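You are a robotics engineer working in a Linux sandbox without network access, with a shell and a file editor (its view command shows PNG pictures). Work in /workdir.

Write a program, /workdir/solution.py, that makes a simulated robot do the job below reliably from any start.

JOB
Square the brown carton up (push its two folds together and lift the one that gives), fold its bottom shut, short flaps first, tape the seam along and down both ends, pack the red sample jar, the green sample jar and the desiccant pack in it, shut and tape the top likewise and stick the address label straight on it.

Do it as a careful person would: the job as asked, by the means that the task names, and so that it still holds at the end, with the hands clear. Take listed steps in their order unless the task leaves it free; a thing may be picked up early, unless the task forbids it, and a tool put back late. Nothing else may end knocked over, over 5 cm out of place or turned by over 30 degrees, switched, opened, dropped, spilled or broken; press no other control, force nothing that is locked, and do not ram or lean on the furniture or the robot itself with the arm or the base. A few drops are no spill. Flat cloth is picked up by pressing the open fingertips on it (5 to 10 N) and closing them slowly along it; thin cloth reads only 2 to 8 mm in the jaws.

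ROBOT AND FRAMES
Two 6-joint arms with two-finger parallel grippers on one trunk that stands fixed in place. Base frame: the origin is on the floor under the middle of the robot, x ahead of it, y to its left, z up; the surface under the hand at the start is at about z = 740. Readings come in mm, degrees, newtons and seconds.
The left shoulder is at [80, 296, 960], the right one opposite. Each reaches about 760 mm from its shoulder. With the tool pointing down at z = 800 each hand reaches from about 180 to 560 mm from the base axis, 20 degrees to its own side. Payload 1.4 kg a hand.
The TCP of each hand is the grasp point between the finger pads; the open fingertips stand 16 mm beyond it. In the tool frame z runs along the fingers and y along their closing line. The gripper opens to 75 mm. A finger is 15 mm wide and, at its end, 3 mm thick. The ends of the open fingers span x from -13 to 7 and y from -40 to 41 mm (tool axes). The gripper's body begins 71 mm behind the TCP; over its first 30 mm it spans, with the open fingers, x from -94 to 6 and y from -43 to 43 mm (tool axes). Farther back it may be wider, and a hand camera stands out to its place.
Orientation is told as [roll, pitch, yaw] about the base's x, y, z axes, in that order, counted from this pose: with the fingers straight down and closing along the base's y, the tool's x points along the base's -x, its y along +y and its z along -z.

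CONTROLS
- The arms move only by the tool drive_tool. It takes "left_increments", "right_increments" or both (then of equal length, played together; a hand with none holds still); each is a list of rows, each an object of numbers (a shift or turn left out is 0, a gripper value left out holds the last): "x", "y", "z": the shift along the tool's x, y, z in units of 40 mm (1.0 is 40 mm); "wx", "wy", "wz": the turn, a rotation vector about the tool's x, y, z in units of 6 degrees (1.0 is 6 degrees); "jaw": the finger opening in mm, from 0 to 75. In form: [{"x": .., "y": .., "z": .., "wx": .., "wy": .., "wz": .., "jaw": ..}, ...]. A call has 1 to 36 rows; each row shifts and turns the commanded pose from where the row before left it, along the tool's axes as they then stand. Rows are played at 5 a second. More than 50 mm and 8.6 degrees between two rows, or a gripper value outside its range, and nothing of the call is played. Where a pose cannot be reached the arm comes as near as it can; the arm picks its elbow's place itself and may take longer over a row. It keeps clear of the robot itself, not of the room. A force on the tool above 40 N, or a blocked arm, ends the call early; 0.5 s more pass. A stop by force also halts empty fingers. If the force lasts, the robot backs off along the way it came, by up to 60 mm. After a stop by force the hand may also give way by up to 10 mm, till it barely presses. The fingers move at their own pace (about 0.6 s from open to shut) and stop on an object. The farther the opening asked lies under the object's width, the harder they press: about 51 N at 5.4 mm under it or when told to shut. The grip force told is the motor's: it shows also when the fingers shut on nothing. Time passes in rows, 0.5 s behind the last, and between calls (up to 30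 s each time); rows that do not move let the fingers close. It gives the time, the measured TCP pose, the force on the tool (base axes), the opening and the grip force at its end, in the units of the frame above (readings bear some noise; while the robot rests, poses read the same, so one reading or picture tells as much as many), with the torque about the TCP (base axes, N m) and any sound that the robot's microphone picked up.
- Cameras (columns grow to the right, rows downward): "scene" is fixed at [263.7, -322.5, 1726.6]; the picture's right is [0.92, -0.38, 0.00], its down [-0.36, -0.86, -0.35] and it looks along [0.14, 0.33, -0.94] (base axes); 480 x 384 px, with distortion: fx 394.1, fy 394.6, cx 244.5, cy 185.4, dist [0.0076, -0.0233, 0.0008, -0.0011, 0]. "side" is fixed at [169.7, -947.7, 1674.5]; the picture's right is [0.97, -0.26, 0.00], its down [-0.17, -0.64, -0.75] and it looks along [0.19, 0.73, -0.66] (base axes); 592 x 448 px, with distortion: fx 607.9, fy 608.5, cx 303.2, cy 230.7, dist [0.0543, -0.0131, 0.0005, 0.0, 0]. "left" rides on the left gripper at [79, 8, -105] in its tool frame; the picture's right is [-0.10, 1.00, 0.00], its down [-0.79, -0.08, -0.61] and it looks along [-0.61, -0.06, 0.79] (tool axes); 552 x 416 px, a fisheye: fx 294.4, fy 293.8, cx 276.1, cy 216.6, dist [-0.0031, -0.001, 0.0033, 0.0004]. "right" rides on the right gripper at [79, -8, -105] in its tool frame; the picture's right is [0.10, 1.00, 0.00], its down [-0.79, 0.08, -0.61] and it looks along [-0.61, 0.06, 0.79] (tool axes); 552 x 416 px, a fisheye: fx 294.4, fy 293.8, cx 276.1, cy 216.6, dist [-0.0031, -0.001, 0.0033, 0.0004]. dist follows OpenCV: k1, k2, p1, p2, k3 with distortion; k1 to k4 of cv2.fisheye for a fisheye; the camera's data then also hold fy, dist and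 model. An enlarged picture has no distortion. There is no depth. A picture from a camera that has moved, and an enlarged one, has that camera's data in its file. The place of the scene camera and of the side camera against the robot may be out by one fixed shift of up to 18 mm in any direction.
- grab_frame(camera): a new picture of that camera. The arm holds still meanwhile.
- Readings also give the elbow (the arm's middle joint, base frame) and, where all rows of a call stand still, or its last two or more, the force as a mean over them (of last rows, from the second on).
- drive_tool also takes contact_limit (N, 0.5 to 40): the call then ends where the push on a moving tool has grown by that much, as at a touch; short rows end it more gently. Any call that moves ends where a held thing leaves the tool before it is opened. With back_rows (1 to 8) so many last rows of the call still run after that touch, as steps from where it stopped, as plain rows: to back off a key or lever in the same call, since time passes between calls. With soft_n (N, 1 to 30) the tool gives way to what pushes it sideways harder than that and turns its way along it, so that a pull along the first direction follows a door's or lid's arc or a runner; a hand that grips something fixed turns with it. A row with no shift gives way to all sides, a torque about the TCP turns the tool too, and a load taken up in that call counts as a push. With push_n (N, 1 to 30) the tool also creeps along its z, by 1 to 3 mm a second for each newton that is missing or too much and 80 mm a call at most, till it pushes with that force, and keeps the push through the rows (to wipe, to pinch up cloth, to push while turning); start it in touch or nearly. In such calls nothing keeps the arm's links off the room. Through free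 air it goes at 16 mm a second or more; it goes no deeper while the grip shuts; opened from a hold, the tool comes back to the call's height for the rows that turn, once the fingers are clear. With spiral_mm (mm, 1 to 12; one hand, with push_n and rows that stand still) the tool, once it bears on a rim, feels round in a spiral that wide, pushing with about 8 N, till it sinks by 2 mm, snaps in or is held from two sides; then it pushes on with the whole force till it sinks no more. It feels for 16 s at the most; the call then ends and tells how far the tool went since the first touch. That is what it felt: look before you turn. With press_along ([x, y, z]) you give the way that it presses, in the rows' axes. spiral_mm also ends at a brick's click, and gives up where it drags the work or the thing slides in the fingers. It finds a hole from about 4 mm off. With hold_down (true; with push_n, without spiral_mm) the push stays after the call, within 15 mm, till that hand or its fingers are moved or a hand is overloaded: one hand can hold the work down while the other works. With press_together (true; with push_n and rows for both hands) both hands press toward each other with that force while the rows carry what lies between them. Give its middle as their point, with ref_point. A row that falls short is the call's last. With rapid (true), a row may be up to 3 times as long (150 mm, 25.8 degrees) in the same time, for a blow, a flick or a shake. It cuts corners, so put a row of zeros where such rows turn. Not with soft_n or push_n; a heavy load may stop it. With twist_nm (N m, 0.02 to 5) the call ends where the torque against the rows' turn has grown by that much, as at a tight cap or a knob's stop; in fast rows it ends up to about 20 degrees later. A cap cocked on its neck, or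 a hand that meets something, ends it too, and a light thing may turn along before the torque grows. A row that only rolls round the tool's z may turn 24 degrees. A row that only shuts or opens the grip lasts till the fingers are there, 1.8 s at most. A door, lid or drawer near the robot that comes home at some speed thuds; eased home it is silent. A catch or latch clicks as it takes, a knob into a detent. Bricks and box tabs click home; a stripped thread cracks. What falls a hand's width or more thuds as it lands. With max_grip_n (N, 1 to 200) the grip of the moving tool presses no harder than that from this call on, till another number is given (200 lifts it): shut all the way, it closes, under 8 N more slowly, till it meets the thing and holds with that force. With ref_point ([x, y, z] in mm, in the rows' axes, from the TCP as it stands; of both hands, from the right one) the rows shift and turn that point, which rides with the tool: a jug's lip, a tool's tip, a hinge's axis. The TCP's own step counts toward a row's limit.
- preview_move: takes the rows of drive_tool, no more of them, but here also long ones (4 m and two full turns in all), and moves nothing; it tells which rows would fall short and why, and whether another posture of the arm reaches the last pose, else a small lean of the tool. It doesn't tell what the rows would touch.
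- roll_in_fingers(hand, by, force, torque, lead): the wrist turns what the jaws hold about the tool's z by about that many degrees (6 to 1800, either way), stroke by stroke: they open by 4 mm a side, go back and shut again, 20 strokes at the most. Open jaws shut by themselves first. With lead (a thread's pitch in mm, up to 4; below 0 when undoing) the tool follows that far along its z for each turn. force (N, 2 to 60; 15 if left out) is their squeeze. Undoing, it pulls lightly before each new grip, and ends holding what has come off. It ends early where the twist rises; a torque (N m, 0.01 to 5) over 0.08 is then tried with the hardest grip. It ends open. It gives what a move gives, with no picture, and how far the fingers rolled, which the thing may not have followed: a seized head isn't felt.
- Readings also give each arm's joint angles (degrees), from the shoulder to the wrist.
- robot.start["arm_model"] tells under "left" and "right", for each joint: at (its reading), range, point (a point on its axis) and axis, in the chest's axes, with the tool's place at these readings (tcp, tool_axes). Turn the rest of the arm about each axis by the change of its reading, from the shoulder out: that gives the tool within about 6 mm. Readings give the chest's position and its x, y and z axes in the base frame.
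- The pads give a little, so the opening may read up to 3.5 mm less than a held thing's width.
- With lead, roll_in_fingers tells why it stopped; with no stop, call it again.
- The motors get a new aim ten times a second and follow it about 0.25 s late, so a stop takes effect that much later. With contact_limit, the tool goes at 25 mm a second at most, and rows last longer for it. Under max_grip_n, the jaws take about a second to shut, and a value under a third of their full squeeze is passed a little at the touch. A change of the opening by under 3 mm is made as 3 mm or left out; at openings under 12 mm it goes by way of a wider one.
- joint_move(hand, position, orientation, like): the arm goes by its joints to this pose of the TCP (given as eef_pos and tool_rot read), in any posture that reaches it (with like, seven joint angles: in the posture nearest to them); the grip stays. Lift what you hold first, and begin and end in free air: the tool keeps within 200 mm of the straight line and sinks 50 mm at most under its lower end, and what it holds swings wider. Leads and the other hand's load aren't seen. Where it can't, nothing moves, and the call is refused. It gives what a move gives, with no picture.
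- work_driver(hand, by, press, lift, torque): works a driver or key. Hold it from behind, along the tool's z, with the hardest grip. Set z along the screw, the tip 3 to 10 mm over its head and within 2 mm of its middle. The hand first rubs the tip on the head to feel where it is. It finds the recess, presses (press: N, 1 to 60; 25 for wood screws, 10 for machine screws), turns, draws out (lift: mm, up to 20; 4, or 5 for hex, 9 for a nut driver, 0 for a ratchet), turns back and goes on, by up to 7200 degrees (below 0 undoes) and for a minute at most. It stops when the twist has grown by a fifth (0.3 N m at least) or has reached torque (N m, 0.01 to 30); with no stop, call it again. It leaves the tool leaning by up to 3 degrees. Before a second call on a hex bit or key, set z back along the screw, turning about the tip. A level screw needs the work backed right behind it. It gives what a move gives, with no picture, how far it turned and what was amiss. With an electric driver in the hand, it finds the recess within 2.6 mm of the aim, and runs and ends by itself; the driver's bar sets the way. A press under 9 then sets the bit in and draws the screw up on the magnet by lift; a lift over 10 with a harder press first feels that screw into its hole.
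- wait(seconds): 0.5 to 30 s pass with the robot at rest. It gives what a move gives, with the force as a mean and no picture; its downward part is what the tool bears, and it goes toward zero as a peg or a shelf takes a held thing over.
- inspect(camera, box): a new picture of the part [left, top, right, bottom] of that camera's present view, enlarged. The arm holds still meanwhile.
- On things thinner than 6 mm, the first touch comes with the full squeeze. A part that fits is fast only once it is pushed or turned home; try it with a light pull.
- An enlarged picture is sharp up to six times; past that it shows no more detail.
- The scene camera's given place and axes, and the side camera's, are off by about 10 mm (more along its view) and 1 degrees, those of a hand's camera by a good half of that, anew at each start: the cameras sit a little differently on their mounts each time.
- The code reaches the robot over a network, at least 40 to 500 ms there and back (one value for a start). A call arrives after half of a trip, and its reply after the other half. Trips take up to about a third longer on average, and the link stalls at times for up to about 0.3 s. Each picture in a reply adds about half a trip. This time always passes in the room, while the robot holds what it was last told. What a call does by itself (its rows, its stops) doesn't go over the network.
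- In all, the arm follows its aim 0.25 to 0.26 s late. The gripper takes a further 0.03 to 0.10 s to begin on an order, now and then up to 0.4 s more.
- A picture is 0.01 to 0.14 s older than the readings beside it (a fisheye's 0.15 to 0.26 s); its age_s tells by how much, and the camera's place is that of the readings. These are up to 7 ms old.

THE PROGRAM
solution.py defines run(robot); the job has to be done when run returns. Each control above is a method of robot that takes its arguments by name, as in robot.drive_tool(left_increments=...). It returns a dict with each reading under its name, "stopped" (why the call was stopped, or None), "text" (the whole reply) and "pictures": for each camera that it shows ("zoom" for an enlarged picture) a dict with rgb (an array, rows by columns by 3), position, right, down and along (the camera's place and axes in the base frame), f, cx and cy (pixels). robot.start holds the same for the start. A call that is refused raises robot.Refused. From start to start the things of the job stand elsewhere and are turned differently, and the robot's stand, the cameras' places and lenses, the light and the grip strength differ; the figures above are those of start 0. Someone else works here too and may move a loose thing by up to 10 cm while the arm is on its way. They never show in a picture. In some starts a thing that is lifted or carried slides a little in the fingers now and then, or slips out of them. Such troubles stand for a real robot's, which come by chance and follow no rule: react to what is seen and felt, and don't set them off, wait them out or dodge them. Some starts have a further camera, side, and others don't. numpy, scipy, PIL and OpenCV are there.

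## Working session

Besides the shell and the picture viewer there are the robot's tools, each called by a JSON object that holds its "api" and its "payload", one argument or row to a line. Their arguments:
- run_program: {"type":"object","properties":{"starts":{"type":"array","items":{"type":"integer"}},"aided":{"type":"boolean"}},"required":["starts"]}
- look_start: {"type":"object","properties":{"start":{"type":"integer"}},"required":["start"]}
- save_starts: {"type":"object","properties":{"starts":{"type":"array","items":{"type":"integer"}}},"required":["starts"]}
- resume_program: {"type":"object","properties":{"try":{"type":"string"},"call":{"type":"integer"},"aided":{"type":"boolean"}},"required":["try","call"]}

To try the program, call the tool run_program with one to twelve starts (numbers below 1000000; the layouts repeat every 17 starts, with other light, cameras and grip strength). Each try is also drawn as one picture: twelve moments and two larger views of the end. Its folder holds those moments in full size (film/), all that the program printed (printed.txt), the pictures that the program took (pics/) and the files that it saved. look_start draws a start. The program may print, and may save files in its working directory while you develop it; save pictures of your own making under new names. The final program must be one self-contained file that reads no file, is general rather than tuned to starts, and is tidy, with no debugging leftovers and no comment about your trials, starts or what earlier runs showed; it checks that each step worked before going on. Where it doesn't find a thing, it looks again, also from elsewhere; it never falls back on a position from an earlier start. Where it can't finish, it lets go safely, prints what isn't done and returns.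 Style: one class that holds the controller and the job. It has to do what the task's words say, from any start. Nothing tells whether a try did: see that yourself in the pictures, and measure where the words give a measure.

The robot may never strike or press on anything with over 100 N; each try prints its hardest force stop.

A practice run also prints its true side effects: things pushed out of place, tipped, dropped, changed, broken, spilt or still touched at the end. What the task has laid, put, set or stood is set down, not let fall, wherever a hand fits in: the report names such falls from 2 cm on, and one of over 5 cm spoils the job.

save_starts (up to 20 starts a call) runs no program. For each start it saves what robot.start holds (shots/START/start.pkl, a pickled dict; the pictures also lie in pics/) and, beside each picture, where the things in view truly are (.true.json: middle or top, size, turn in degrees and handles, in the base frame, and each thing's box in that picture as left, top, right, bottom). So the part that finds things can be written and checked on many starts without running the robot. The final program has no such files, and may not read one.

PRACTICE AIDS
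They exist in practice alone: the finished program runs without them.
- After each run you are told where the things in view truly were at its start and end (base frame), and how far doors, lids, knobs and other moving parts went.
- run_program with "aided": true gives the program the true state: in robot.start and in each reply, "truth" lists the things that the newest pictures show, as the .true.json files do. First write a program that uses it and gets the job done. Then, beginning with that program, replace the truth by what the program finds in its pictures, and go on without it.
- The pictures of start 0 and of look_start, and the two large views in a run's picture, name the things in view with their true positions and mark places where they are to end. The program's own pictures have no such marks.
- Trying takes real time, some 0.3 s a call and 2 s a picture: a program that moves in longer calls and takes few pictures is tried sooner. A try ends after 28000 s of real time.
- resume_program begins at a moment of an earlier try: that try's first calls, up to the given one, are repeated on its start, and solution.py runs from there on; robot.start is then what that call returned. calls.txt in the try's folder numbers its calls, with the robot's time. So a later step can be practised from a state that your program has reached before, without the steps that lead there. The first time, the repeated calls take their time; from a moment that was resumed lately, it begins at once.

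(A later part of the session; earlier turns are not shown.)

```bash
cd /workdir; cat src/e_close.py
```

```text
    # ---- folding the flaps

    def facing(self, heading):
        """Describe the standing carton from the end that lies nearest to a heading."""
        if abs(wrap(self.carton[2] - heading)) > 90:
            self.carton[2] += 180
            self.carton[4:] = np.roll(self.carton[4:], 2)
        self.carton[2] = heading + wrap(self.carton[2] - heading)
        return self.carton[:3].copy()

    def on_flap(self, place, side, angle, along=102, pitch=80, force=0, up=0, back=0, radius=55):
        """A hand that pinches a long flap at some angle; with a force it folds the flap and holds the carton down."""
        bend, (c, s) = rx(side * angle), cs(self.carton[3])
        point = vec(-80 * c * side, 80 * s * side, HINGE[self.stance] + up) + bend @ (along, CARD / 2 * side, radius)
        torque = side * (.5 - .055 * force * cs(angle)[1]) * (force > 0) * EX
        return local(place, point, bend @ aim(180, pitch), -force * EZ, (0, 0, back), torque)

    def bring(self, heading, shift=0, slack=0):
        """Slide and turn the standing carton to a station: folded, between the fingertips; open, by a long flap."""
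        for _ in range(4):
            now, goal = self.facing(heading), self.stations[heading] - shift * EY
            near = norm((now - goal) * (.7, 1, 2.5)) < self.slack + slack
            if near and now[0] > self.near_edge + 85 * (heading == TAPING):
                return
            self.make_room()
            if self.carton[[4, 6]].min() > 22:
                self.drag(goal)
                self.locate()
                continue
            goal = now + (goal - now) / max(1, abs(goal[2] - now[2]) / 70)

            def path(grasp):
                hand, side, turn, along, pitch = grasp
                angle = self.carton[5 + side]

                def at(share, up, back=0):
                    return self.on_flap(now + (goal - now) * share + (0, 0, turn), side * round(cs(turn)[0]), angle,
                                        along, pitch, 0, up, back)

                sliding = [at(f, 4) for f in np.linspace(0, 1, 6)]
                return {hand: [at(0, 30, 45), at(0, 0), *sliding, at(1, -2), at(1, 30, 45)]}

            grasps = product((RIGHT, LEFT), (-1, 1), (0, 180), (0, 40, -40, 90), (20, 35, 50, 65))
            (hand, path), = path(self.choose(sorted(grasps, key=lambda g: abs(g[3])), path)).items()
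            self.approach({hand: path[0]}, 60)
            self.move({hand: path[1]})
            self.pinch_card(hand)
            self.expect(goal)
            self.move({hand: path[2:-1]}, hold=1)
            self.grip(hand, 50)
            self.move({hand: path[-1]})
            self.locate()
        raise RuntimeError('the carton does not get to its station')

    def fold_pair(self, place, flaps, hinge, reach, torque, end, postures):
        """Overbend the flaps to the left and right of a place, both at once so that the carton does not slide.
        One that is ahead is pressed nearer to its hinge and harder."""
        rest = dict(zip(HANDS, self.carton[flaps]))
        first = min(rest.values())

        def tip(hand, change, angle, off=4, share=0):
            lead = max(min(rest[hand], 60) - angle, 0)
            (c, s), side, radius = cs(angle + lead), SIDE[hand], reach - lead / 3.5
            point = (0, side * (hinge[0] - radius * s + off * c), HINGE[self.stance] + hinge[1] + radius * c + off * s)
            axes = aim(*vec(*postures[hand]) + (side * change[0], change[1] - max(angle - 70, 0) / 5, 0))
            return local(place, point, axes, vec(0, -side * c, -s) * share * torque / radius)

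        def tips(change):
            moments = [(first, 40), (first, 10), (first, 4, .3),
                       *((angle, 4, min(1, .3 + (angle - first) / 10)) for angle in np.linspace(first + 3, end, 15)),
                       (end - 20, 4), (end - 40, 10), (end - 50, 45)]
            return {hand: [tip(hand, change, *moment) for moment in moments] for hand in HANDS}

        paths = tips(self.choose(product((0, 15, 30), (0, -7, -14)), tips, opening=0))
        self.approach({hand: path[0] for hand, path in paths.items()}, 0)
        self.move({hand: path[1:-3] for hand, path in paths.items()}, step=8, hold=2)
        self.carton[flaps] = end * .55
        self.expect()
        self.move({hand: path[-3:] for hand, path in paths.items()})

    def fold_short(self):
        self.bring(90, slack=20)
        self.fold_pair(self.facing(90) - (0, 0, 90), [5, 7], (116, -3), 62, 330, 124,
                       {LEFT: (-90, 52, 0), RIGHT: (90, 52, 0)})

    def roll_flap(self, flap, rest):
        """Pinch a long flap and fold it as far as it takes to get onto the short ones."""
        self.move({LEFT: flap(rest)})
        self.pinch_card(LEFT)
        self.move({LEFT: [flap(angle, force=5) for angle in np.linspace(rest, 35, 4)]}, step=8, turn=4)
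        require(self.miss(LEFT) < 18, 'a long flap has jammed')

    def overbend(self, flap):
        self.move({LEFT: [flap(55, force=5), flap(77, force=5)]}, step=8, turn=5, hold=1)
        self.move({LEFT: [flap(60, force=2), flap(40)]}, step=8, turn=5)

    def fold_far(self):
        """Overbend the far long flap, while the right hand's open fingers keep the short ones down."""
        self.bring(90)
        place, rest = self.facing(90), self.carton[4]
        flap, heading = partial(self.on_flap, place, -1), -92 if self.tries[self.stance, 'fold_far'] < 2 else -102

        def wedge(height, pitch, y, force=0):
            return local(place, (0, y, HINGE[self.stance] + height), aim(heading, pitch), -force * EZ)

        self.approach({LEFT: flap(rest, 160, up=15), RIGHT: wedge(105, 26, 30)}, {LEFT: 50, RIGHT: 75})
        self.move({RIGHT: [wedge(60, 14, 38), wedge(30, 8, 50), wedge(-28, 4, 57, 6)]}, step=12)
        self.roll_flap(flap, rest)
        self.move({LEFT: [flap(angle, force=5) for angle in (29, 29, 36, 48)],
                   RIGHT: [wedge(-18, 4, 57), wedge(12, 7, 56), wedge(55, 14, 46), wedge(105, 26, 33)]}, turn=5)
        self.park(RIGHT)
        self.overbend(flap)
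        self.expect(flaps=(40, 85, self.carton[6], 85))
        self.grip(LEFT, 30)
        self.move({LEFT: flap(40, 160, up=15)}, step=20)

    def fold_near(self):
        """Overbend the near long flap, and turn the carton by it for taping."""
        self.bring(90)
        place, goal = self.facing(90), self.stations[TAPING] + (0, 0, 180)
        (far, rest), flap = self.carton[[4, 6]], partial(self.on_flap, place, 1)
        require(far > 22, 'the far flap is open')
        self.approach({LEFT: flap(rest, 160, up=15)}, 50)
        self.roll_flap(flap, rest)
        self.overbend(flap)
        self.expect(goal, flaps=(far, 85, 40, 85))
        flap = partial(self.on_flap, goal, 1, 40)
        self.move({LEFT: [*(self.on_flap(at, 1, 40, up=8) for at in np.linspace(place, goal, 6)), flap(up=-2)]}, turn=5)
        self.grip(LEFT, 24)
        self.move({LEFT: flap(115, radius=105)}, step=20)

    def press_long(self):
        """Press both long flaps right down, so that they come to rest within one hand's span."""
        self.bring(TAPING)
        self.fold_pair(self.facing(TAPING), [6, 4], (81, 0), 58, 600, 90, {LEFT: (-45, 62, -30), RIGHT: (90, 58, 50)})

    # ---- taping

    @staticmethod
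    def wielding(grasp, roller, axes, force=(0, 0, 0), weight=4.3):
        """The right hand on the gun, whose roller is to be at a point and press with a force."""
        shift, turn = grasp
        torque = np.cross(axes @ (BALANCE - ROLLER) / 1000, weight * EZ)
        return way(roller, axes @ turn, force + weight * EZ, (ROLLER - shift) @ turn, torque)

    def on_gun(self, grasp, place, up=0, weight=0):
        return self.wielding(grasp, spot(place, ROLLER + (29 + up) * EZ), rz(place[2]), weight=weight)

    def plan_gun(self, grasp, *places):
        return {RIGHT: [self.on_gun(grasp, place, up) for place in places for up in (0, 85)]}

    def take_gun(self, grasp):
        place = self.place['gun']
        self.transit(RIGHT, self.on_gun(grasp, place, 85), jaw=62)
        self.confirm('gun', RIGHT)
        self.move({RIGHT: self.on_gun(grasp, place, -4)}, step=10, hold=1)
        self.grip(RIGHT, 0)
        require(17 < self.width(RIGHT) < 27, 'the gun is not in the fingers')
        del self.things['gun']
        self.held = RIGHT, 'gun', partial(self.lay_gun, place)
        self.gun_home = place if self.gun_home is None else self.gun_home
        pitch = rotvec(rz(-place[2]) @ self.pose(RIGHT)[1] @ grasp[1].T)[1]
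        self.grasp, self.load[RIGHT] = (grasp[0], ry(pitch) @ grasp[1]), (GUN - grasp[0]) @ grasp[1]

    def sight_gun(self, lifted):
        """See how the gun sits in the fingers: lying, how deep; lifted, how far it has rocked."""
        camera, (shift, turn) = self.view(self.shoot(RIGHT)), self.grasp
        position, axes = self.pose(RIGHT, camera['joints'])

        def grasp(x):
            return shift + x * (1, 1, not lifted), ry(x[2] * lifted) @ turn

        def score(x):
            shift, turn = grasp(x)
            return self.overlap(camera, [(hue, position + (points - 29 * EZ - shift) @ turn @ axes.T)
                                         for hue, points in ROLL])

        x = climb(score, (0, 0, 0), (6, 3, 5))[0]
        self.grasp = grasp(x)
        require(norm(x) < 15, 'the gun has slid in the fingers')

    def lay_gun(self, place, over=90):
        self.transit(RIGHT, self.on_gun(self.grasp, place, over, 4.3), step=25)
        lowering = [self.on_gun(self.grasp, place, 12, 4.3), self.on_gun(self.grasp, place)]
        self.move({RIGHT: lowering}, step=8, turn=4, hold=1)
        self.note('gun', place)
        self.release(RIGHT, 62)
        self.move({RIGHT: self.on_gun(self.grasp, place, 85)})

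    def swing_gun(self):
        """Push the end of the handle round toward the robot."""
        start, end = (spot(self.place['gun'], point) for point in ((-40, -35, 28), (-25, 65, 28)))
        self.shove('gun', start, end, product((-30, 0, -60), (25, 45)))
        self.look_for('gun')

    def shift_gun(self, goal):
        def plan(grasp):
            return self.plan_gun(grasp, self.place['gun'], goal)

        if self.best(FORWARD, plan, without=('gun',), opening=62) is None:
            self.swing_gun()
        self.take_gun(self.choose(FORWARD, plan, without=('gun',), opening=62))
        self.move({RIGHT: self.on_gun(self.grasp, self.place['gun'], 20, 4.3)}, step=10)
        self.lay_gun(goal, 20)
        self.look_for('gun')

    def gun_astray(self):
        return self.gun_home is not None and norm((self.place['gun'] - self.gun_home) * (1, 1, 2)) > 25

    def return_gun(self):
        self.look_for('gun')
        self.shift_gun(self.gun_home)

    def ready_gun(self, zone, grasps):
        """See that the gun lies clear of a zone, and so that it can be taken by some grasps."""
        def fits(place, margin, grasps):
            bounds = self.bounds('gun', place)
            behind = distance(corners(bounds).reshape(-1, 3), self.things['placard']).min()
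            return (min(distance(zone, bounds).min(), behind) > 2 * margin
                    and all(self.room(self.plan_gun(grasp, place), ('gun',), 62) > margin for grasp in grasps))

        if fits(self.place['gun'], 4, grasps):
            return
        now = self.place['gun']
        places = [vec(x, now[1] + y, heading) for x in np.arange(max(self.near_edge + 10, 280), 540, 20)
                  for y in range(-160, 121, 20) for heading in (-5, 10, 25, 35, 45)]
        places.sort(key=lambda place: norm(spot(place, BALANCE) - spot(now, BALANCE)) + abs(place[2] - 30))
        wishes = [(margin, [FORWARD[1], *wanted]) for wanted in ([REVERSED], grasps) for margin in (10, 5)]
        goal = next((place for wish in wishes for place in places if fits(place, *wish)), None)
        require(goal is not None, 'there is no place for the gun')
        self.shift_gun(goal)

    def tape(self):
        """Hold the long flaps shut and run the gun up the far end, along the seam and down the near end."""
        self.bring(TAPING)
        self.look_for('gun')
        self.ready_gun(self.make_room(), [REVERSED])
        place, top = self.facing(TAPING), HINGE[self.stance] + CARD
        turn, aside = rz(place[2]), 3

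        def roller(x, z, lean, push=0, weight=0):
            point = spot(place, (x, aside * (z > 0), top + z))
            return self.wielding(self.grasp, point, turn @ rx(90) @ rz(lean - 90), turn @ (push, 0, -weight))

        def rolling():
            return (self.point(RIGHT, (ROLLER - self.grasp[0]) @ self.grasp[1]) - spot(place, top * EZ)) @ turn

        def astride(x, y, z, force=0):
            return local(place, (x, y, top + z), aim(0, 32 + z / 12), -force * EZ)

        def amid(heading, z, push=0):
            return local(place, (-15, 4, top + z), aim(heading, 52 + z / 8, -60), push * (heading / 10 - 6) * EZ)

        amid = partial(amid, self.choose((-60, -55, -50, -45), lambda heading: {LEFT: [amid(heading, 30)]}, good=5))
        self.approach({LEFT: astride(-75, 0, 100)}, 75)
        self.move({LEFT: [astride(-75, 0, 50 * (1 - f), 14 * f) for f in np.linspace(0, 1, 6)]}, step=10)
        self.move({LEFT: [astride(-75, 0, 0, force) for force in (22, 22, 14)]}, step=10, jaw=45)
        self.rival = self.stance, self.carton.copy()
        self.expect(flaps=[90] * 4)
        self.take_gun(REVERSED)
        self.sight_gun(False)
        self.move({RIGHT: self.on_gun(self.grasp, self.place['gun'], 90, 4.3)}, step=12)
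        self.transit(RIGHT, roller(165, -50, 8), step=25)
        self.sight_gun(True)
        self.move({RIGHT: [roller(131, -50, 8), roller(131, -50, 8, -5)]}, step=6, hold=2)
        self.move({RIGHT: [roller(131, -30, 8, -6), roller(131, -8, 8, -6)]}, step=6)
        self.move({RIGHT: [roller(131, -8, 8), roller(135, 34, 14), roller(102, 34, 14)]}, step=8, hold=1)
        self.move({RIGHT: [roller(102, 12, 14), roller(102, 12, 14, 0, 8)]}, step=6, hold=1)
        require(abs(rolling()[2] - 12) < 10, 'the roller is not on top')
        aside -= rolling()[1]
        self.move({RIGHT: [roller(106, 12, 14, 0, 8), roller(52, 12, 15, 0, 10)]}, step=6)
        self.move({LEFT: [astride(-75, 0, 0), astride(-92, 0, 28), astride(-140, 60, 60)]}, step=12)
        self.park(LEFT)
        for legs in (((-20, 20, 9),), ((-55, 25, 9), (-88, 35, 8))):
            aside -= .7 * rolling()[1]
            self.move({RIGHT: [roller(x, 12, lean, 0, weight) for x, lean, weight in legs]}, step=7, hold=1)
        astray = rolling() - (-88, 0, 12)
        self.move({RIGHT: roller(-109 - astray[0], 12, 35, 0, 8)}, step=6, hold=1)
        top, aside = top + astray[2], 0
        round_corner = [roller(-106, 14, 35), roller(-112, 26, 42), roller(-146, 22, 50), roller(-146, -16, 55)]
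        self.move({RIGHT: round_corner}, step=6)
        self.transit(LEFT, amid(30), jaw=0)
        self.move({LEFT: [amid(0), amid(0, 1)]}, step=8)
        self.move({RIGHT: [roller(-131, -16, 55), roller(-131, -16, 55, 5.5)]}, step=6, hold=1)
        self.move({RIGHT: roller(-131, -55, 58, 5.5)}, step=6, hold=1)
        self.move({RIGHT: roller(-131, -55, 36, 5)}, step=6, turn=4)
        self.move({RIGHT: [roller(-131, -55, 36), roller(-170, -55, 45)]}, step=10)
        self.stroked = True
        self.move({LEFT: [amid(0), amid(30)]})
        self.park(LEFT)
        self.move({RIGHT: roller(-170, 100, 25)}, step=10)
        self.lay_gun(self.place['gun'])

    def inspect_tape(self):
        """See whether the tape runs along the whole seam and far enough down both ends."""
        place, top = self.facing(TAPING), HINGE[self.stance] + CARD

        def taped(points, *cameras):
            lines = spot(place, np.array(points)[:, None] + np.outer((-50, -8, 8, 50), EY))
            contrasts = [sample(camera['warm'], project(camera, lines)) @ (-1, 1, 1, -1) for camera in cameras]
            return (np.fmax.reduce(contrasts) > .22).all()

        self.transit(RIGHT, (*self.pose(RIGHT, LOOKOUT), np.zeros(6)))
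        (scene, left, right), lookout = self.cameras, self.view(self.shoot(RIGHT))
        far, near = ([(x, 0, top - z) for z in (14, 23, 32, 41)] for x in (118.4, -118.4))
        seam = [(x, 0, top) for x in np.linspace(-108, 108, 19)]
        if taped(far, lookout) and taped(near, left) and taped(seam, scene, right):
            self.taped.add(self.stance)
        self.stroked = False

    # ---- turning over

    def roll_quarter(self):
        """Squeeze the long walls, with the hands level so that their tips grip, and roll the carton a quarter turn."""
        heading, along, low, high, goal, shift, stance = {
            INVERTED: (TAPING, 0, 117, 118.4, moved(self.stations[ROLLING], -14, 0), 14, ON_END),
            ON_END: (ROLLING, -44, 118.4, 98, vec(480, self.stations[TAPING][1] + 15, -38), 0, UPRIGHT)}[self.stance]
        self.bring(heading, slack=16 * (self.stance == ON_END))
        start = moved(self.facing(heading), along, 0)

        def squeeze(posture, angle, up=0, force=8, out=0, weight=0):
            aside, (turn, roll), base = posture
            axes = {LEFT: aim(turn, 78, roll), RIGHT: ry(base + angle) @ rx(90) @ DOWN @ ry(12.5)}
            place, height = start + (goal - aside * vec(.8, 1, 0) - start) * angle / 90, vec(low, high) @ cs(angle) + up
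            return {hand: local(place, (0, side * (83.4 + out), height), axes[hand], (0, -side * force, weight),
                                at=(-5, 0, 16)) for hand, side in SIDE.items()}

        def plan(posture):
            moments = (0, 15, 0, 30), (0,), (45,), (90, -3), (90, 15, 0, 30)
            return both(*(squeeze(posture, *moment) for moment in moments))

        postures = product((0, 15, 30), ((-45, -45), (-41, -55), (-47, -75), (-47, -100)), (248, 243, 253, 238, 233))
        posture = self.choose(postures, plan, good=6, without=('carton', 'gun', *GOODS))
        self.make_room(plan(posture))
        at = partial(squeeze, posture)
        self.approach(at(0, 15, 0, 30), {LEFT: 0, RIGHT: 60})
        self.move(both(at(0, 0, 0, 5), at(0, 0, 0, -1), at(0)), step=6, hold=1)
        require(max(map(self.miss, HANDS)) < 20, 'the carton is not between the fingers')
        self.rival, self.stance = (self.stance, self.carton.copy()), stance
        self.expect(moved(goal - posture[0] * vec(.8, 1, 0), shift, 0), 90, [90 * (stance == ON_END)] * 4)
        for angles in ((0, 10, 20), (30, 40, 50), (60, 70, 80, 90)):
            self.move(both(*(at(angle, 16, weight=.9) for angle in angles)), step=10, turn=4)
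            require(max(map(self.miss, HANDS)) < 25, 'the carton has slipped')
        self.move(both(at(90, -3), at(90, -1, 0), at(90, 0, 0, 10), at(90, 15, 0, 30)), step=8)
```

```bash
cd /workdir; cat src/c_see.py
```

```text
    # ---- cameras

    def shoot(self, name, centre=None, radius=0):
        """A new picture as log brightness and two log colour ratios; enlarged about a point if given."""
        if centre is None:
            reply = self.robot.grab_frame(camera=name)
        else:
            camera = self.view(self.given[name] | {'name': name})
            middle, size = project(camera, centre), vec(*camera['size'])
            half = np.minimum(radius * camera['f'] / norm(centre - camera['position']) * size / size[1], size / 2)
            middle = np.clip(middle, half, size - half)
            part = np.r_[middle - half, middle + half].round().astype(int)
            reply = self.robot.inspect(camera=name, box=part.tolist())
        picture = reply['pictures'][name if centre is None else 'zoom']
        return self.develop(picture, name, self.joints(name) if name in HANDS else None)

    @staticmethod
    def develop(picture, name, joints):
        smooth = cv2.GaussianBlur(picture['rgb'].astype(np.float32), (0, 0), .7)
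        red, green, blue = np.log(smooth + 4).transpose(2, 0, 1)
        light, warm, green = (red + green + blue) / 3, red - blue, green - (red + blue) / 2
        grey = (abs(warm) < .3) & (abs(green) < .2) & (light > np.percentile(light, 40))
        light, warm, green = (image - np.median(image[grey]) for image in (light, warm, green))
        hues = {'card': ramp(warm, .25, .45) * ramp(warm, 1.05, .85) * ramp(green, -.2, -.1),
                'orange': ramp(warm, .85, 1.1) * ramp(green, -.25, -.1),
                'red': ramp(warm, .5, .8) * ramp(green, -.15, -.3),
                'green': ramp(green, .15, .3),
                'blue': ramp(warm, -.3, -.55) * ramp(light, -1.4, -1.1),
                'dark': ramp(light, -1.1, -1.4),
                'bare': ramp(abs(warm), .45, .25) * ramp(abs(green), .25, .15) * ramp(light, -.85, -.6)}
        evidence = [image - hues['bare'] * (.1 if hue in GOODS else 1) for hue, image in hues.items()]
        return picture | {'name': name, 'joints': joints, 'light': light, 'warm': warm, 'hues': hues,
                          'evidence': np.array(evidence, np.float32)}

    def view(self, picture):
        """The picture with its camera where the calibration says that it truly is."""
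        name, position = picture['name'], vec(*picture['position'])
        axes = np.c_[picture['right'], picture['down'], picture['along']]
        if name in HANDS:
            read, true = forward(name, picture['joints']), self.pose(name, picture['joints'])
            turn = true[1] @ read[1].T
            position, axes = true[0] + turn @ (position - read[0]), turn @ axes
        mount = self.mount[name]
        return picture | {'position': position + axes @ mount[:3], 'axes': axes @ turned(mount[3:])}

    @staticmethod
    def rim(boxes, spacing):
        """Points along the boards' long edges: board, place and direction in the board's frame."""
        index, places, directions = [], [], []
        for i, half in enumerate(boxes[2]):
            for axis in (0, 2):
                count = int(2 * half[axis] / spacing)
                for face, end in ((1, 1), (1, -1), (-1, 1), (-1, -1)):
                    place = np.full((count, 3), float(end))
                    place[:, axis], place[:, 1] = (np.arange(count) + .5) / count * 2 - 1, face
                    index.append(np.full(count, i))
                    places.append(place * half)
                    directions.append(np.tile(np.eye(3)[axis], (count, 1)))
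        return map(np.concatenate, (index, places, directions))

    @staticmethod
    def spots(boxes, index, places):
        return boxes[0][index] + np.einsum('nij,nj->ni', boxes[1][index], places)

    def outline(self, camera, boxes, spacing=10):
        """Points of the boards' silhouette, their pixels and their outward normals."""
        index, places, directions = self.rim(boxes, spacing)
        points = self.spots(boxes, index, places)
        directions = np.einsum('nij,nj->ni', boxes[1][index], directions)
        rays = points - camera['position']
        out = np.cross(rays / norm(rays)[:, None], directions)
        keep = (norm(out) > .25) & (rays @ camera['axes'][:, 2] > .3 * norm(rays))
        out *= (np.sign((out * (points - boxes[0][index])).sum(1)) / np.maximum(norm(out), 1e-6))[:, None]
        for beyond in (.3, 4):
            keep &= np.isinf(cast(boxes, camera['position'], rays + out * beyond)[0])
        pixels = project(camera, points)
        normals = (project(camera, points + directions) - pixels)[:, ::-1] * (1, -1)
        outward = np.sign((normals * (project(camera, points + out) - pixels)).sum(1))
        normals *= (outward / (norm(normals) + 1e-9))[:, None]
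        return index[keep], places[keep], pixels[keep], normals[keep]

    @staticmethod
    def border(camera, pixels, normals, reach):
        """How far along each normal card gives way to grey; nan where it does not."""
        t = np.arange(-reach - 5, reach + 5.1, .5)
        lines = pixels[:, None] + normals[:, None] * t[:, None]
        warm, light = sample(camera['warm'], lines), sample(camera['light'], lines)
        inside = warm[(warm > .35) & (warm < 1)]
        if len(inside) < 20:
            return np.full(len(pixels), np.nan)
        warm = warm / np.median(inside)
        lit = light > np.nanpercentile(light[:, -6:], 70) - .85
        k = np.arange(9, len(t) - 10)
        edge = ((warm[:, k] > .5) & (warm[:, k + 1] <= .5) & (abs(warm[:, k - 8] - 1.1) < .45) & (warm[:, k + 9] < .33)
                & lit[:, k + 6] & lit[:, k + 9])
        i, j = np.arange(len(pixels)), k[np.where(edge, abs(t[k]), np.inf).argmin(1)]
        return np.where(edge.any(1), t[j] + .5 * (warm[i, j] - .5) / (warm[i, j] - warm[i, j + 1] + 1e-9), np.nan)

    def track(self, scene, prior, sigma, reaches=(30, 16, 8, 4, 3)):
        """Fit x so that the silhouettes of scene(x), a list of (camera, boxes), lie on the pictures'
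        edges.  Returns x and for each picture the share of its silhouette that agrees."""
        x, sigma = vec(*prior), vec(*sigma)

        def misses(x):
            return [((project(camera, self.spots(boxes, index, places)) - pixels) * normals).sum(1)
                    for (camera, boxes), (index, places, pixels, normals) in zip(scene(x), matches)]

        for reach in reaches:
            matches, counts = [], []
            for camera, boxes in scene(x):
                index, places, pixels, normals = self.outline(camera, boxes)
                shift = self.border(camera, pixels, normals, reach)
                found = np.isfinite(shift)
                matches.append([a[found] for a in (index, places, pixels + normals * shift[:, None], normals)])
                counts.append(max(len(found), 1))
            miss = np.concatenate(misses(x))
            slope = np.array([np.concatenate(misses(x + .01 * e)) - miss for e in np.diag(sigma)]).T / .01
            change = np.zeros(len(x))
            for scale in np.geomspace(reach, max(reach / 5, .8), 6):
                weight = (1 + ((miss + slope @ change) / scale) ** 2) ** -2 / max(scale, 1.5) ** 2
                change = -np.linalg.solve(slope.T @ (slope * weight[:, None]) + np.eye(len(x)),
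                                          slope.T @ (weight * miss) + (x - prior) / sigma)
            x = x + change * sigma
        return x, vec(*[(abs(miss) < 2).sum() / count for miss, count in zip(misses(x), counts)])

    @staticmethod
    def overlap(camera, solids):
        """How many pixels of their own hue, less those of bare table, some convex solids cover.
        Each solid is (hue, corner points)."""
        canvas = np.zeros(camera['light'].shape, np.uint8)
        for hue, points in sorted(solids, key=lambda solid: -norm(solid[1].mean(0) - camera['position'])):
            hull = cv2.convexHull((project(camera, points) * 16).astype(np.int32))
            cv2.fillConvexPoly(canvas, hull, 1 + list(camera['hues']).index(hue), shift=4)
        return sum(cv2.sumElems(cv2.copyTo(camera['evidence'][k], (canvas == k + 1).view(np.uint8)))[0]
                   for k, hue in enumerate(camera['hues']) if hue in dict(solids))

    @staticmethod
    def overhead(camera, centre, half, height, scale):
        """The picture's hues redrawn on a level plane, with x down the rows and y along the columns."""
        x, y = (centre[k] + scale * np.arange(-int(half[k] / scale), int(half[k] / scale) + 1) for k in (0, 1))
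        points = np.stack(np.broadcast_arrays(x[:, None], y[None], height), -1)
        pixels = project(camera, points)
        light, warm = sample(camera['light'], pixels), sample(camera['warm'], pixels)
        grey = (abs(warm) < .15) & (light > -.7)
        light = light - (np.median(light[grey]) if grey.any() else 0)
        hues = {name: sample(image, pixels) for name, image in camera['hues'].items()}
        hues['white'] = ramp(light, .08, .22) * ramp(abs(warm), .4, .25)
        hues['grey'] = ramp(light, -.45, -.7) * ramp(warm, .4, .25)
        return points, {name: np.nan_to_num(image).astype(np.float32) for name, image in hues.items()}

    def match(self, cameras, centre, half, height, parts, headings, scale=1.5, without=()):
        """Best place and heading of a flat template in what all pictures show, and its score of at most 1.
        Each part is (colour, weight, x, y, half length, half width); a half width of None makes a disc."""
        colours = {part[0]: np.float32(1) for part in parts}
        for camera in cameras:
            points, hues = self.overhead(camera, centre, half, height, scale)
            rays = points.reshape(-1, 3) - camera['position']
            hidden = sum(np.isfinite(cast(boxes, camera['position'], rays)[0]) for boxes in without)
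            seen = np.broadcast_to(hidden == 0, len(rays)).reshape(points.shape[:2])
            colours = {name: np.minimum(image, hues[name] * seen) for name, image in colours.items()}
        size = int(max(np.hypot(abs(p[2]) + p[4], abs(p[3]) + (p[5] or p[4])) for p in parts) / scale) + 1
        u, v = np.mgrid[-size:size + 1, -size:size + 1] * scale

        def score(heading):
            c, s = cs(heading)
            kernels = {part[0]: 0 for part in parts}
            for colour, weight, x, y, length, width in parts:
                a, b = c * u + s * v - x, c * v - s * u - y
                depth = length - np.hypot(a, b) if width is None else np.minimum(length - abs(a), width - abs(b))
                kernels[colour] += weight * ramp(depth, -scale / 2, scale / 2).astype(np.float32)
            total = sum(cv2.filter2D(colours[name], -1, kernel, borderType=cv2.BORDER_CONSTANT)
                        for name, kernel in kernels.items())
            total = cv2.GaussianBlur(total, (0, 0), 1.5) / sum(np.maximum(k, 0).sum() for k in kernels.values())
            return total.max(), heading, points[np.unravel_index(total.argmax(), total.shape)][:2]

        best = max(map(score, headings), key=lambda result: result[0])
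        if len(headings) > 1:
            step = headings[1] - headings[0]
            best = max(map(score, best[1] + step * np.linspace(-.8, .8, 9)), key=lambda result: result[0])
        return vec(*best[2], best[1]), best[0]

    # ---- finding things

    def boards(self, state):
        """The carton at (x, y, heading, shear, four flap angles).  Lying, it rests on its front wall with
        its top toward the heading, and the flaps are the bottom's; standing, the seam runs along the
        heading, and the flaps are the upper ones."""
        x, y, heading, shear, *flaps = (*state, 2, 0, 0, 0, 0) if len(state) == 3 else state
        if self.stance == LYING:
            centre, axes = vec(x, y, TABLE + CARD + 80 * cs(shear)[1]), rz(heading) @ np.c_[EY, EZ, EX]
            return panels(centre, axes, shear, (flaps, [0] * 4))
        if self.stance == ON_END:
            return panels(vec(x, y, TABLE + 118.4), rz(heading) @ ry(90), shear, ([0] * 4, [90] * 4))
        under = [90 * (self.stance == UPRIGHT)] * 4
        return panels(vec(x, y, TABLE + HINGE[self.stance] - 50.5), rz(heading), shear, (under, flaps))

    def cover(self, cameras, state):
        solids = [('card', points) for points in corners(self.boards(state))]
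        return sum(self.overlap(camera, solids) for camera in cameras)

    def hunt(self, cameras, state):
        """The state with the place that fits best, should the carton have been shifted."""
        def score(place):
            stray = norm((place - state[:3]) * (1, 1, 2))
            return self.cover(cameras, np.r_[place, state[3:]]) * (1 - .02 * stray / (stray + 50))

        fits = [climb(score, state[:3] + (0, 0, turn), (40, 40, 16), 4) for turn in (0, 50, -50)]
        return np.r_[max(fits, key=lambda fit: fit[1])[0], state[3:]]

    def shut(self):
        return (self.carton[4:] == 90).all()

    def expect(self, place=None, shear=None, flaps=None):
        """Change what is believed of the carton."""
        for part, value in ((slice(0, 3), place), (3, shear), (slice(4, 8), flaps)):
            if value is not None:
                self.carton[part] = value
        self.things['carton'] = self.boards(self.carton)

    def contrast(self, cameras, state, k):
        """How well the free edge of one flap lies on edges in the pictures."""
        boards = self.boards(state)
        centre, axes, half = (part[3 * k + 2 - (self.stance == LYING)] for part in boards)
        points = centre + (np.c_[np.linspace(-.92, .92, 24), np.zeros(24), np.ones(24)] * half) @ axes.T
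        total = 0
        for camera in cameras:
            rays = points - camera['position']
            out = np.cross(rays, axes[:, 0])
            out *= (np.sign(out @ axes[:, 2]) / norm(out))[:, None]
            pixels = project(camera, points + out * vec(-5, -3, 0, 3, 5)[:, None, None])
            light, warm = sample(camera['light'], pixels), sample(camera['warm'], pixels)
            step = sum(abs(image[:2].mean(0) - image[3:].mean(0)) for image in (light, warm / 2))
            flutes = abs(np.gradient(light[2])) - abs(np.gradient(light[0])) / 2 - abs(np.gradient(light[4])) / 2
            value = (np.minimum(step, .3) + np.clip(2 * flutes, 0, .3)) * ramp(warm[:3].max(0), .2, .4)
            seen = (cast(boards, camera['position'], rays)[0] > 1 - 7 / norm(rays)) & np.isfinite(value)
            total += np.where(seen, value, .1).mean()
        return total

    def fit_flaps(self, cameras, state, angles):
        """The state with each flap at the angle that fits the pictures best; short flaps lie under folded long ones."""
        for k in (0, 2, 1, 3):
            trials = np.tile(state, (len(angles), 1))
            trials[:, 4 + k] = 88 if k % 2 and state[[4, 6]].min() > 22 else angles
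            state = max(trials, key=lambda x: self.contrast(cameras, x, k) - abs(x - state).sum() / 600)
        return state

    def measure(self, cameras):
        """Fit the carton's stance, place, shear and flaps to some pictures."""
        guesses = []
        for self.stance, state in filter(None, (self.rival, (self.stance, self.carton))):
            state = self.hunt(cameras[:1], state)
            guesses.append((self.cover(cameras, state), self.stance, state))
        _, self.stance, self.carton = max(guesses, key=lambda guess: guess[0])
        self.rival = next((guess[1:] for guess in guesses if guess[2] is not self.carton), None)
        flaps = self.carton[4:]
        body = climb(lambda x: self.cover(cameras, np.r_[x, flaps]), self.carton[:4], (12, 12, 6, 24), 4)[0]

        def scene(x):
            boards = self.boards(x[:8])
            return [(camera | {'axes': camera['axes'] @ turned([*slip, 0])}, boards)
                    for camera, slip in zip(cameras, x[8:].reshape(3, 2))]

        x, sigma = np.r_[body, flaps], [8, 8, 4, 5] + [.01 if self.shut() else 3] * 4 + [.03, .03] + [.15] * 4
        for reaches in ((10, 6, 3), (5, 3)):
            x = self.track(scene, np.r_[x[:8], np.zeros(6)], sigma, reaches)[0]
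            if self.stance != LYING and not self.shut():
                x[:8] = self.fit_flaps([camera for camera, boards in scene(x)], x[:8], np.arange(-20, 121, 2.5))
        x, shares = self.track(scene, x, sigma, (3,))
        require(shares.max() > .4 and shares.mean() > .3, 'the carton is not seen as expected')
        self.expect(x[:3], x[3], flaps if self.shut() else x[4:8])
        self.rival = None

    def locate(self):
        """Look at the carton with the scene camera and both hands, and at what has been moved round it."""
        self.park()
        pictures = [self.shoot('scene', spot(self.carton, (0, 0, 80)), 310), *map(self.shoot, HANDS)]
        self.cameras = [self.view(picture) for picture in pictures]
        for name in ('gun', *GOODS):
            seen = self.find(name, self.cameras[0], self.place[name]) if name in self.things else None
            if seen is not None and norm((seen - self.place[name])[:2]) > 28:
                self.note(name, seen)
        self.measure(self.cameras)

    def glance(self, *hands):
        """Make sure, from the waiting hands, that the carton has not been moved; a full look overrules this."""
        if norm(self.carton[:3] - self.doubted) > 4:
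            cameras = [self.view(self.shoot(hand)) for hand in hands]
            found = self.hunt(cameras, self.carton)
            gain = self.cover(cameras, found) - 1.04 * self.cover(cameras, self.carton)
            if norm((found - self.carton)[:3] * (1, 1, 2)) > 19 and gain > 0:
                self.doubted = self.carton[:3].copy()
                self.expect(found[:3])
                raise RuntimeError('the carton has been moved')

    def search_flat(self, camera):
        """Rough place of the flat carton."""
        parts = [('card', 2, 0, 0, 130, 195), ('card', -1, 0, 0, 150, 215)]
        place, score = self.match([camera], (480, -150), (380, 480), TABLE + 8, parts, range(-90, 90, 5), 4)
        require(score > .5, 'the flat carton is not in view')
        return self.track(lambda x: [(camera, self.boards(x))], place, (20, 20, 5), (12, 6, 3))[0]

    @staticmethod
    def wrong_way_round(cameras, place):
        """The dark slots between the flat carton's upper flaps belong to the left of its middle."""
        lines = spot(place, [[[(x, side + y, 8) for y in (-10, 0, 10)] for side in (35, -35)]
                             for x in (-120, -100, -80, 80, 100, 120)])
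        darkness = [sample(camera['light'], project(camera, lines)) @ (1, -2, 1) for camera in cameras]
        return np.nansum(np.array(darkness) @ (1, -1)) < 0

    def vantage_points(self, hand, place, count):
        """Widely differing postures from which a hand's camera sees the flat carton."""
        centre, found = vec(*place[:2], TABLE), []
        other = self.body(OTHER[hand])
        corners = centre + np.array([(x, y, 0) for x in (-130, 130) for y in (-195, 195)]) @ rz(place[2]).T
        for _ in range(20000):
            heading, pitch, roll, away, nod = self.random.uniform((0, 0, 0, 330, 5), (360, 55, 360, 470, 18))
            lens = aim(heading, pitch, roll)
            eye = centre - lens[:, 2] * away
            lens = lens @ ry(-nod)
            seen = (corners - eye) @ lens
            if (abs(np.degrees(np.arctan2(seen[:, :2], seen[:, 2:]))) > (38, 48)).any():
                continue
            waypoint = way(eye, lens @ ry(37.7), at=LENS)
            q, margin = self.solve(hand, waypoint)
            if margin > 8:
                body = self.body(hand, q=q, opening=0)
                if min(*self.gaps(body, self.things.values()), self.apart(body, other)) > 40:
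                    found.append((q, waypoint))
            if len(found) == 150:
                break
        chosen = found[:1]
        while len(chosen) < count:
            chosen.append(max(found, key=lambda a: min(norm(a[0] - b[0]) for b in chosen)))
        return [waypoint for q, waypoint in sorted(chosen, key=lambda a: a[0][5])]

    def adjust(self, pictures, place):
        """Fit joint offsets, camera mounts and the flat carton's place to the pictures."""
        def scene(x):
            self.offset = {LEFT: x[3:9], RIGHT: x[9:15]}
            self.mount = {LEFT: x[15:21], RIGHT: x[21:27], 'scene': x[27:33]}
            self.base = {hand: (SHOULDER[hand] + x[33:36] * SIDE[hand] + x[36] * EZ, turned([*x[37:], 0]))
                         for hand in HANDS}
            boxes = self.boards(x[:3])
            return [(self.view(picture), boxes) for picture in pictures]

        joints, mount, fixed = [1, 1, 1, 3, 3, 3], [4, 4, 5, .5, .5, .5], [14, 14, 18, 1, 1, 1]
        sigma = [30, 30, 3] + joints * 2 + mount * 2 + fixed + [4, 2, 2, 6, .5, 1]
        x, shares = self.track(scene, np.r_[place, np.zeros(36)], sigma, (60, 45, 30, 16, 8, 4, 3, 3))
        scene(x)
        self.resync_targets()
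        return x[:3], shares

    def note_placard(self, flat):
        """The placard leans back somewhere behind the flat carton."""
        foot = vec(max(655, flat[0] + 190), -105, TABLE)
        self.things['placard'] = (foot + ry(25) @ (100, 0, 170))[None], ry(25)[None], vec((100, 300, 200))

    @staticmethod
    def find_edge(cameras):
        """How far ahead of the robot the table begins."""
        points = np.stack(np.broadcast_arrays(np.arange(150, 460, 4)[:, None], np.arange(-500, 300, 10), TABLE), -1)
        light, bare = np.array([[sample(image, project(camera, points))
                                 for image in (camera['light'], camera['hues']['bare'])]
                                for camera in cameras]).swapaxes(0, 1)
        steps = np.minimum(abs(light[:, 2:-1] - light[:, :-3]), .15) * bare[:, 3:]
        return points[1 + np.nanmean(steps, (0, 2)).argmax(), 0, 0]

    def calibrate(self):
        """Find the readings' and the cameras' errors with the flat carton as the target."""
        for hand in (RIGHT, LEFT):
            self.park(hand)
            self.anchor(hand)
        for _ in range(3):
            place = self.search_flat(self.view(self.shoot('scene')))
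            self.note_placard(place)
            pictures = []
            for hand in HANDS:
                for waypoint in self.vantage_points(hand, place, 7):
                    self.transit(hand, waypoint, jaw=0, step=45)
                    pictures.append(self.shoot(hand))
                self.park(hand)
                pictures.append(self.shoot(hand))
            pictures.append(self.shoot('scene', vec(*place[:2], TABLE), 290))
            place, shares = self.adjust(pictures, place)
            if self.wrong_way_round(map(self.view, pictures), place):
                place, shares = self.adjust(pictures, vec(*place[:2], wrap(place[2] + 180)))
            if np.sort(shares)[2] > .4 and shares[-1] > .5:
                self.carton = np.r_[place, 2, np.zeros(4)]
                self.near_edge = self.find_edge(map(self.view, pictures))
                return
        raise RuntimeError('the cameras could not be calibrated')

    def find(self, name, camera, near=None):
        """Place (x, y, heading) of a jar, the desiccant pack, the label or the tape gun, or None."""
        jar = TABLE + 30, [(name, 1.5, 0, 0, 25, None), (name, -.5, 0, 0, 40, None)], [0], .45
        height, parts, headings, least = {
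            'red': jar, 'green': jar,
            'pack': (TABLE + 22, [('white', 2, 0, 0, 45, 24), ('white', -1, 0, 0, 57, 36)], range(0, 180, 6), .45),
            'label': (TABLE + 75, [('white', 2, 0, 0, 57, 38), ('white', -1, 0, 0, 69, 50),
                                   ('grey', .5, 26, 0, 60, 59), ('grey', -.5, 0, 0, 57, 38)], range(-60, 60, 4), .45),
            'gun': (TABLE + 50, [('blue', 3, 2, 0, 62, 11), ('blue', 1, 129.5, 26.5, 33, None),
                                 ('orange', .5, 129.5, 26.5, 54, None), ('orange', -.5, 129.5, 26.5, 33, None)],
                    range(-60, 100, 4), .5)}[name]
        centre, half = ((480, -530), (330, 260)) if name == 'gun' else ((500, 130), (320, 330))
        if near is not None:
            centre, half = near[:2], (300, 300) if name == 'gun' else (170, 170)
        without = [self.things[key] for key in ('feeder', 'placard') if name == 'pack' and key in self.things]
        place, score = self.match([camera], centre, half, height, parts, headings, without=without)
        if name == 'pack' and self.stance == UPRIGHT:
            parts = [('bare', *part[1:]) for part in parts]
            shaded = self.match([camera], self.carton, (80, 115), height, parts, headings)
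            if shaded[1] > score and self.inside(shaded[0]):
                place, score = shaded
        if score < least:
            return None
        if name in SOLIDS:
            place = climb(lambda x: self.overlap(camera, [(hue, spot(x, points)) for hue, points in SOLIDS[name]]),
                          place, (8, 8, 4 * (name == 'gun')))[0]
        return place

    @staticmethod
    def bounds(name, place):
        parts = {'label': [(26, 0, 59, 60, 37), (-45, 0, 14, 38, 38)], 'pack': [(0, 0, 45, 24, 12)],
                 'gun': [(94, -15, 155, 31, 30), (129.5, 26.5, 38, 54, 30), (129.5, 26.5, 54, 38, 30)]}
        return joined(box(spot(place, (x, y, half[2])), place[2], half)
                      for x, y, *half in parts.get(name, [(0, 0, 24, 24, 20)]))

    def note(self, name, place):
        """Remember where a thing is, also as an obstacle."""
        self.place[name] = place
        self.things['feeder' if name == 'label' else name] = self.bounds(name, place)

    def look_from_above(self, hand, point, height=290):
        """A picture from a hand's camera above a point on the table."""
        outward = np.degrees(np.arctan2(*(point - SHOULDER[hand])[1::-1]))
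        options = [way(vec(*point[:2], TABLE + height) - rz(outward) @ (back, 0, 0), aim(outward, pitch), at=LENS)
                   for pitch, back in ((-15, 30), (-8, 70), (0, 110), (10, 160), (20, 220), (25, 280), (30, 340))]
        self.transit(hand, self.choose(options, lambda option: {hand: [option]}, without=(), opening=75), jaw=75)
        return self.view(self.shoot(hand))

    def survey(self):
        """Find the label, the goods and the gun, from the scene camera and else from the hands."""
        missing = ['label', 'red', 'green', 'pack', 'gun']
        looks = [(None, (490, 140)), (RIGHT, (480, -520)), (LEFT, (470, 170)), (LEFT, (400, 270)), (LEFT, (520, 60)),
                 (RIGHT, (400, -560)), (RIGHT, (550, -460))]
        for hand, point in looks:
            wanted = [name for name in missing if (name == 'gun') == (hand == RIGHT)]
            if wanted:
                camera = (self.look_from_above(hand, vec(*point, TABLE), 350) if hand else
                          self.view(self.shoot('scene', vec(*point, TABLE), 330)))
                for name in wanted:
                    place = self.find(name, camera) if name != 'pack' or 'label' not in missing else None
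                    if place is not None:
                        self.note(name, place)
                        missing.remove(name)
        if missing:
            raise RuntimeError('not found: ' + ', '.join(missing))
        del self.things['anything']
        self.expect()
        self.choose_stations()
```

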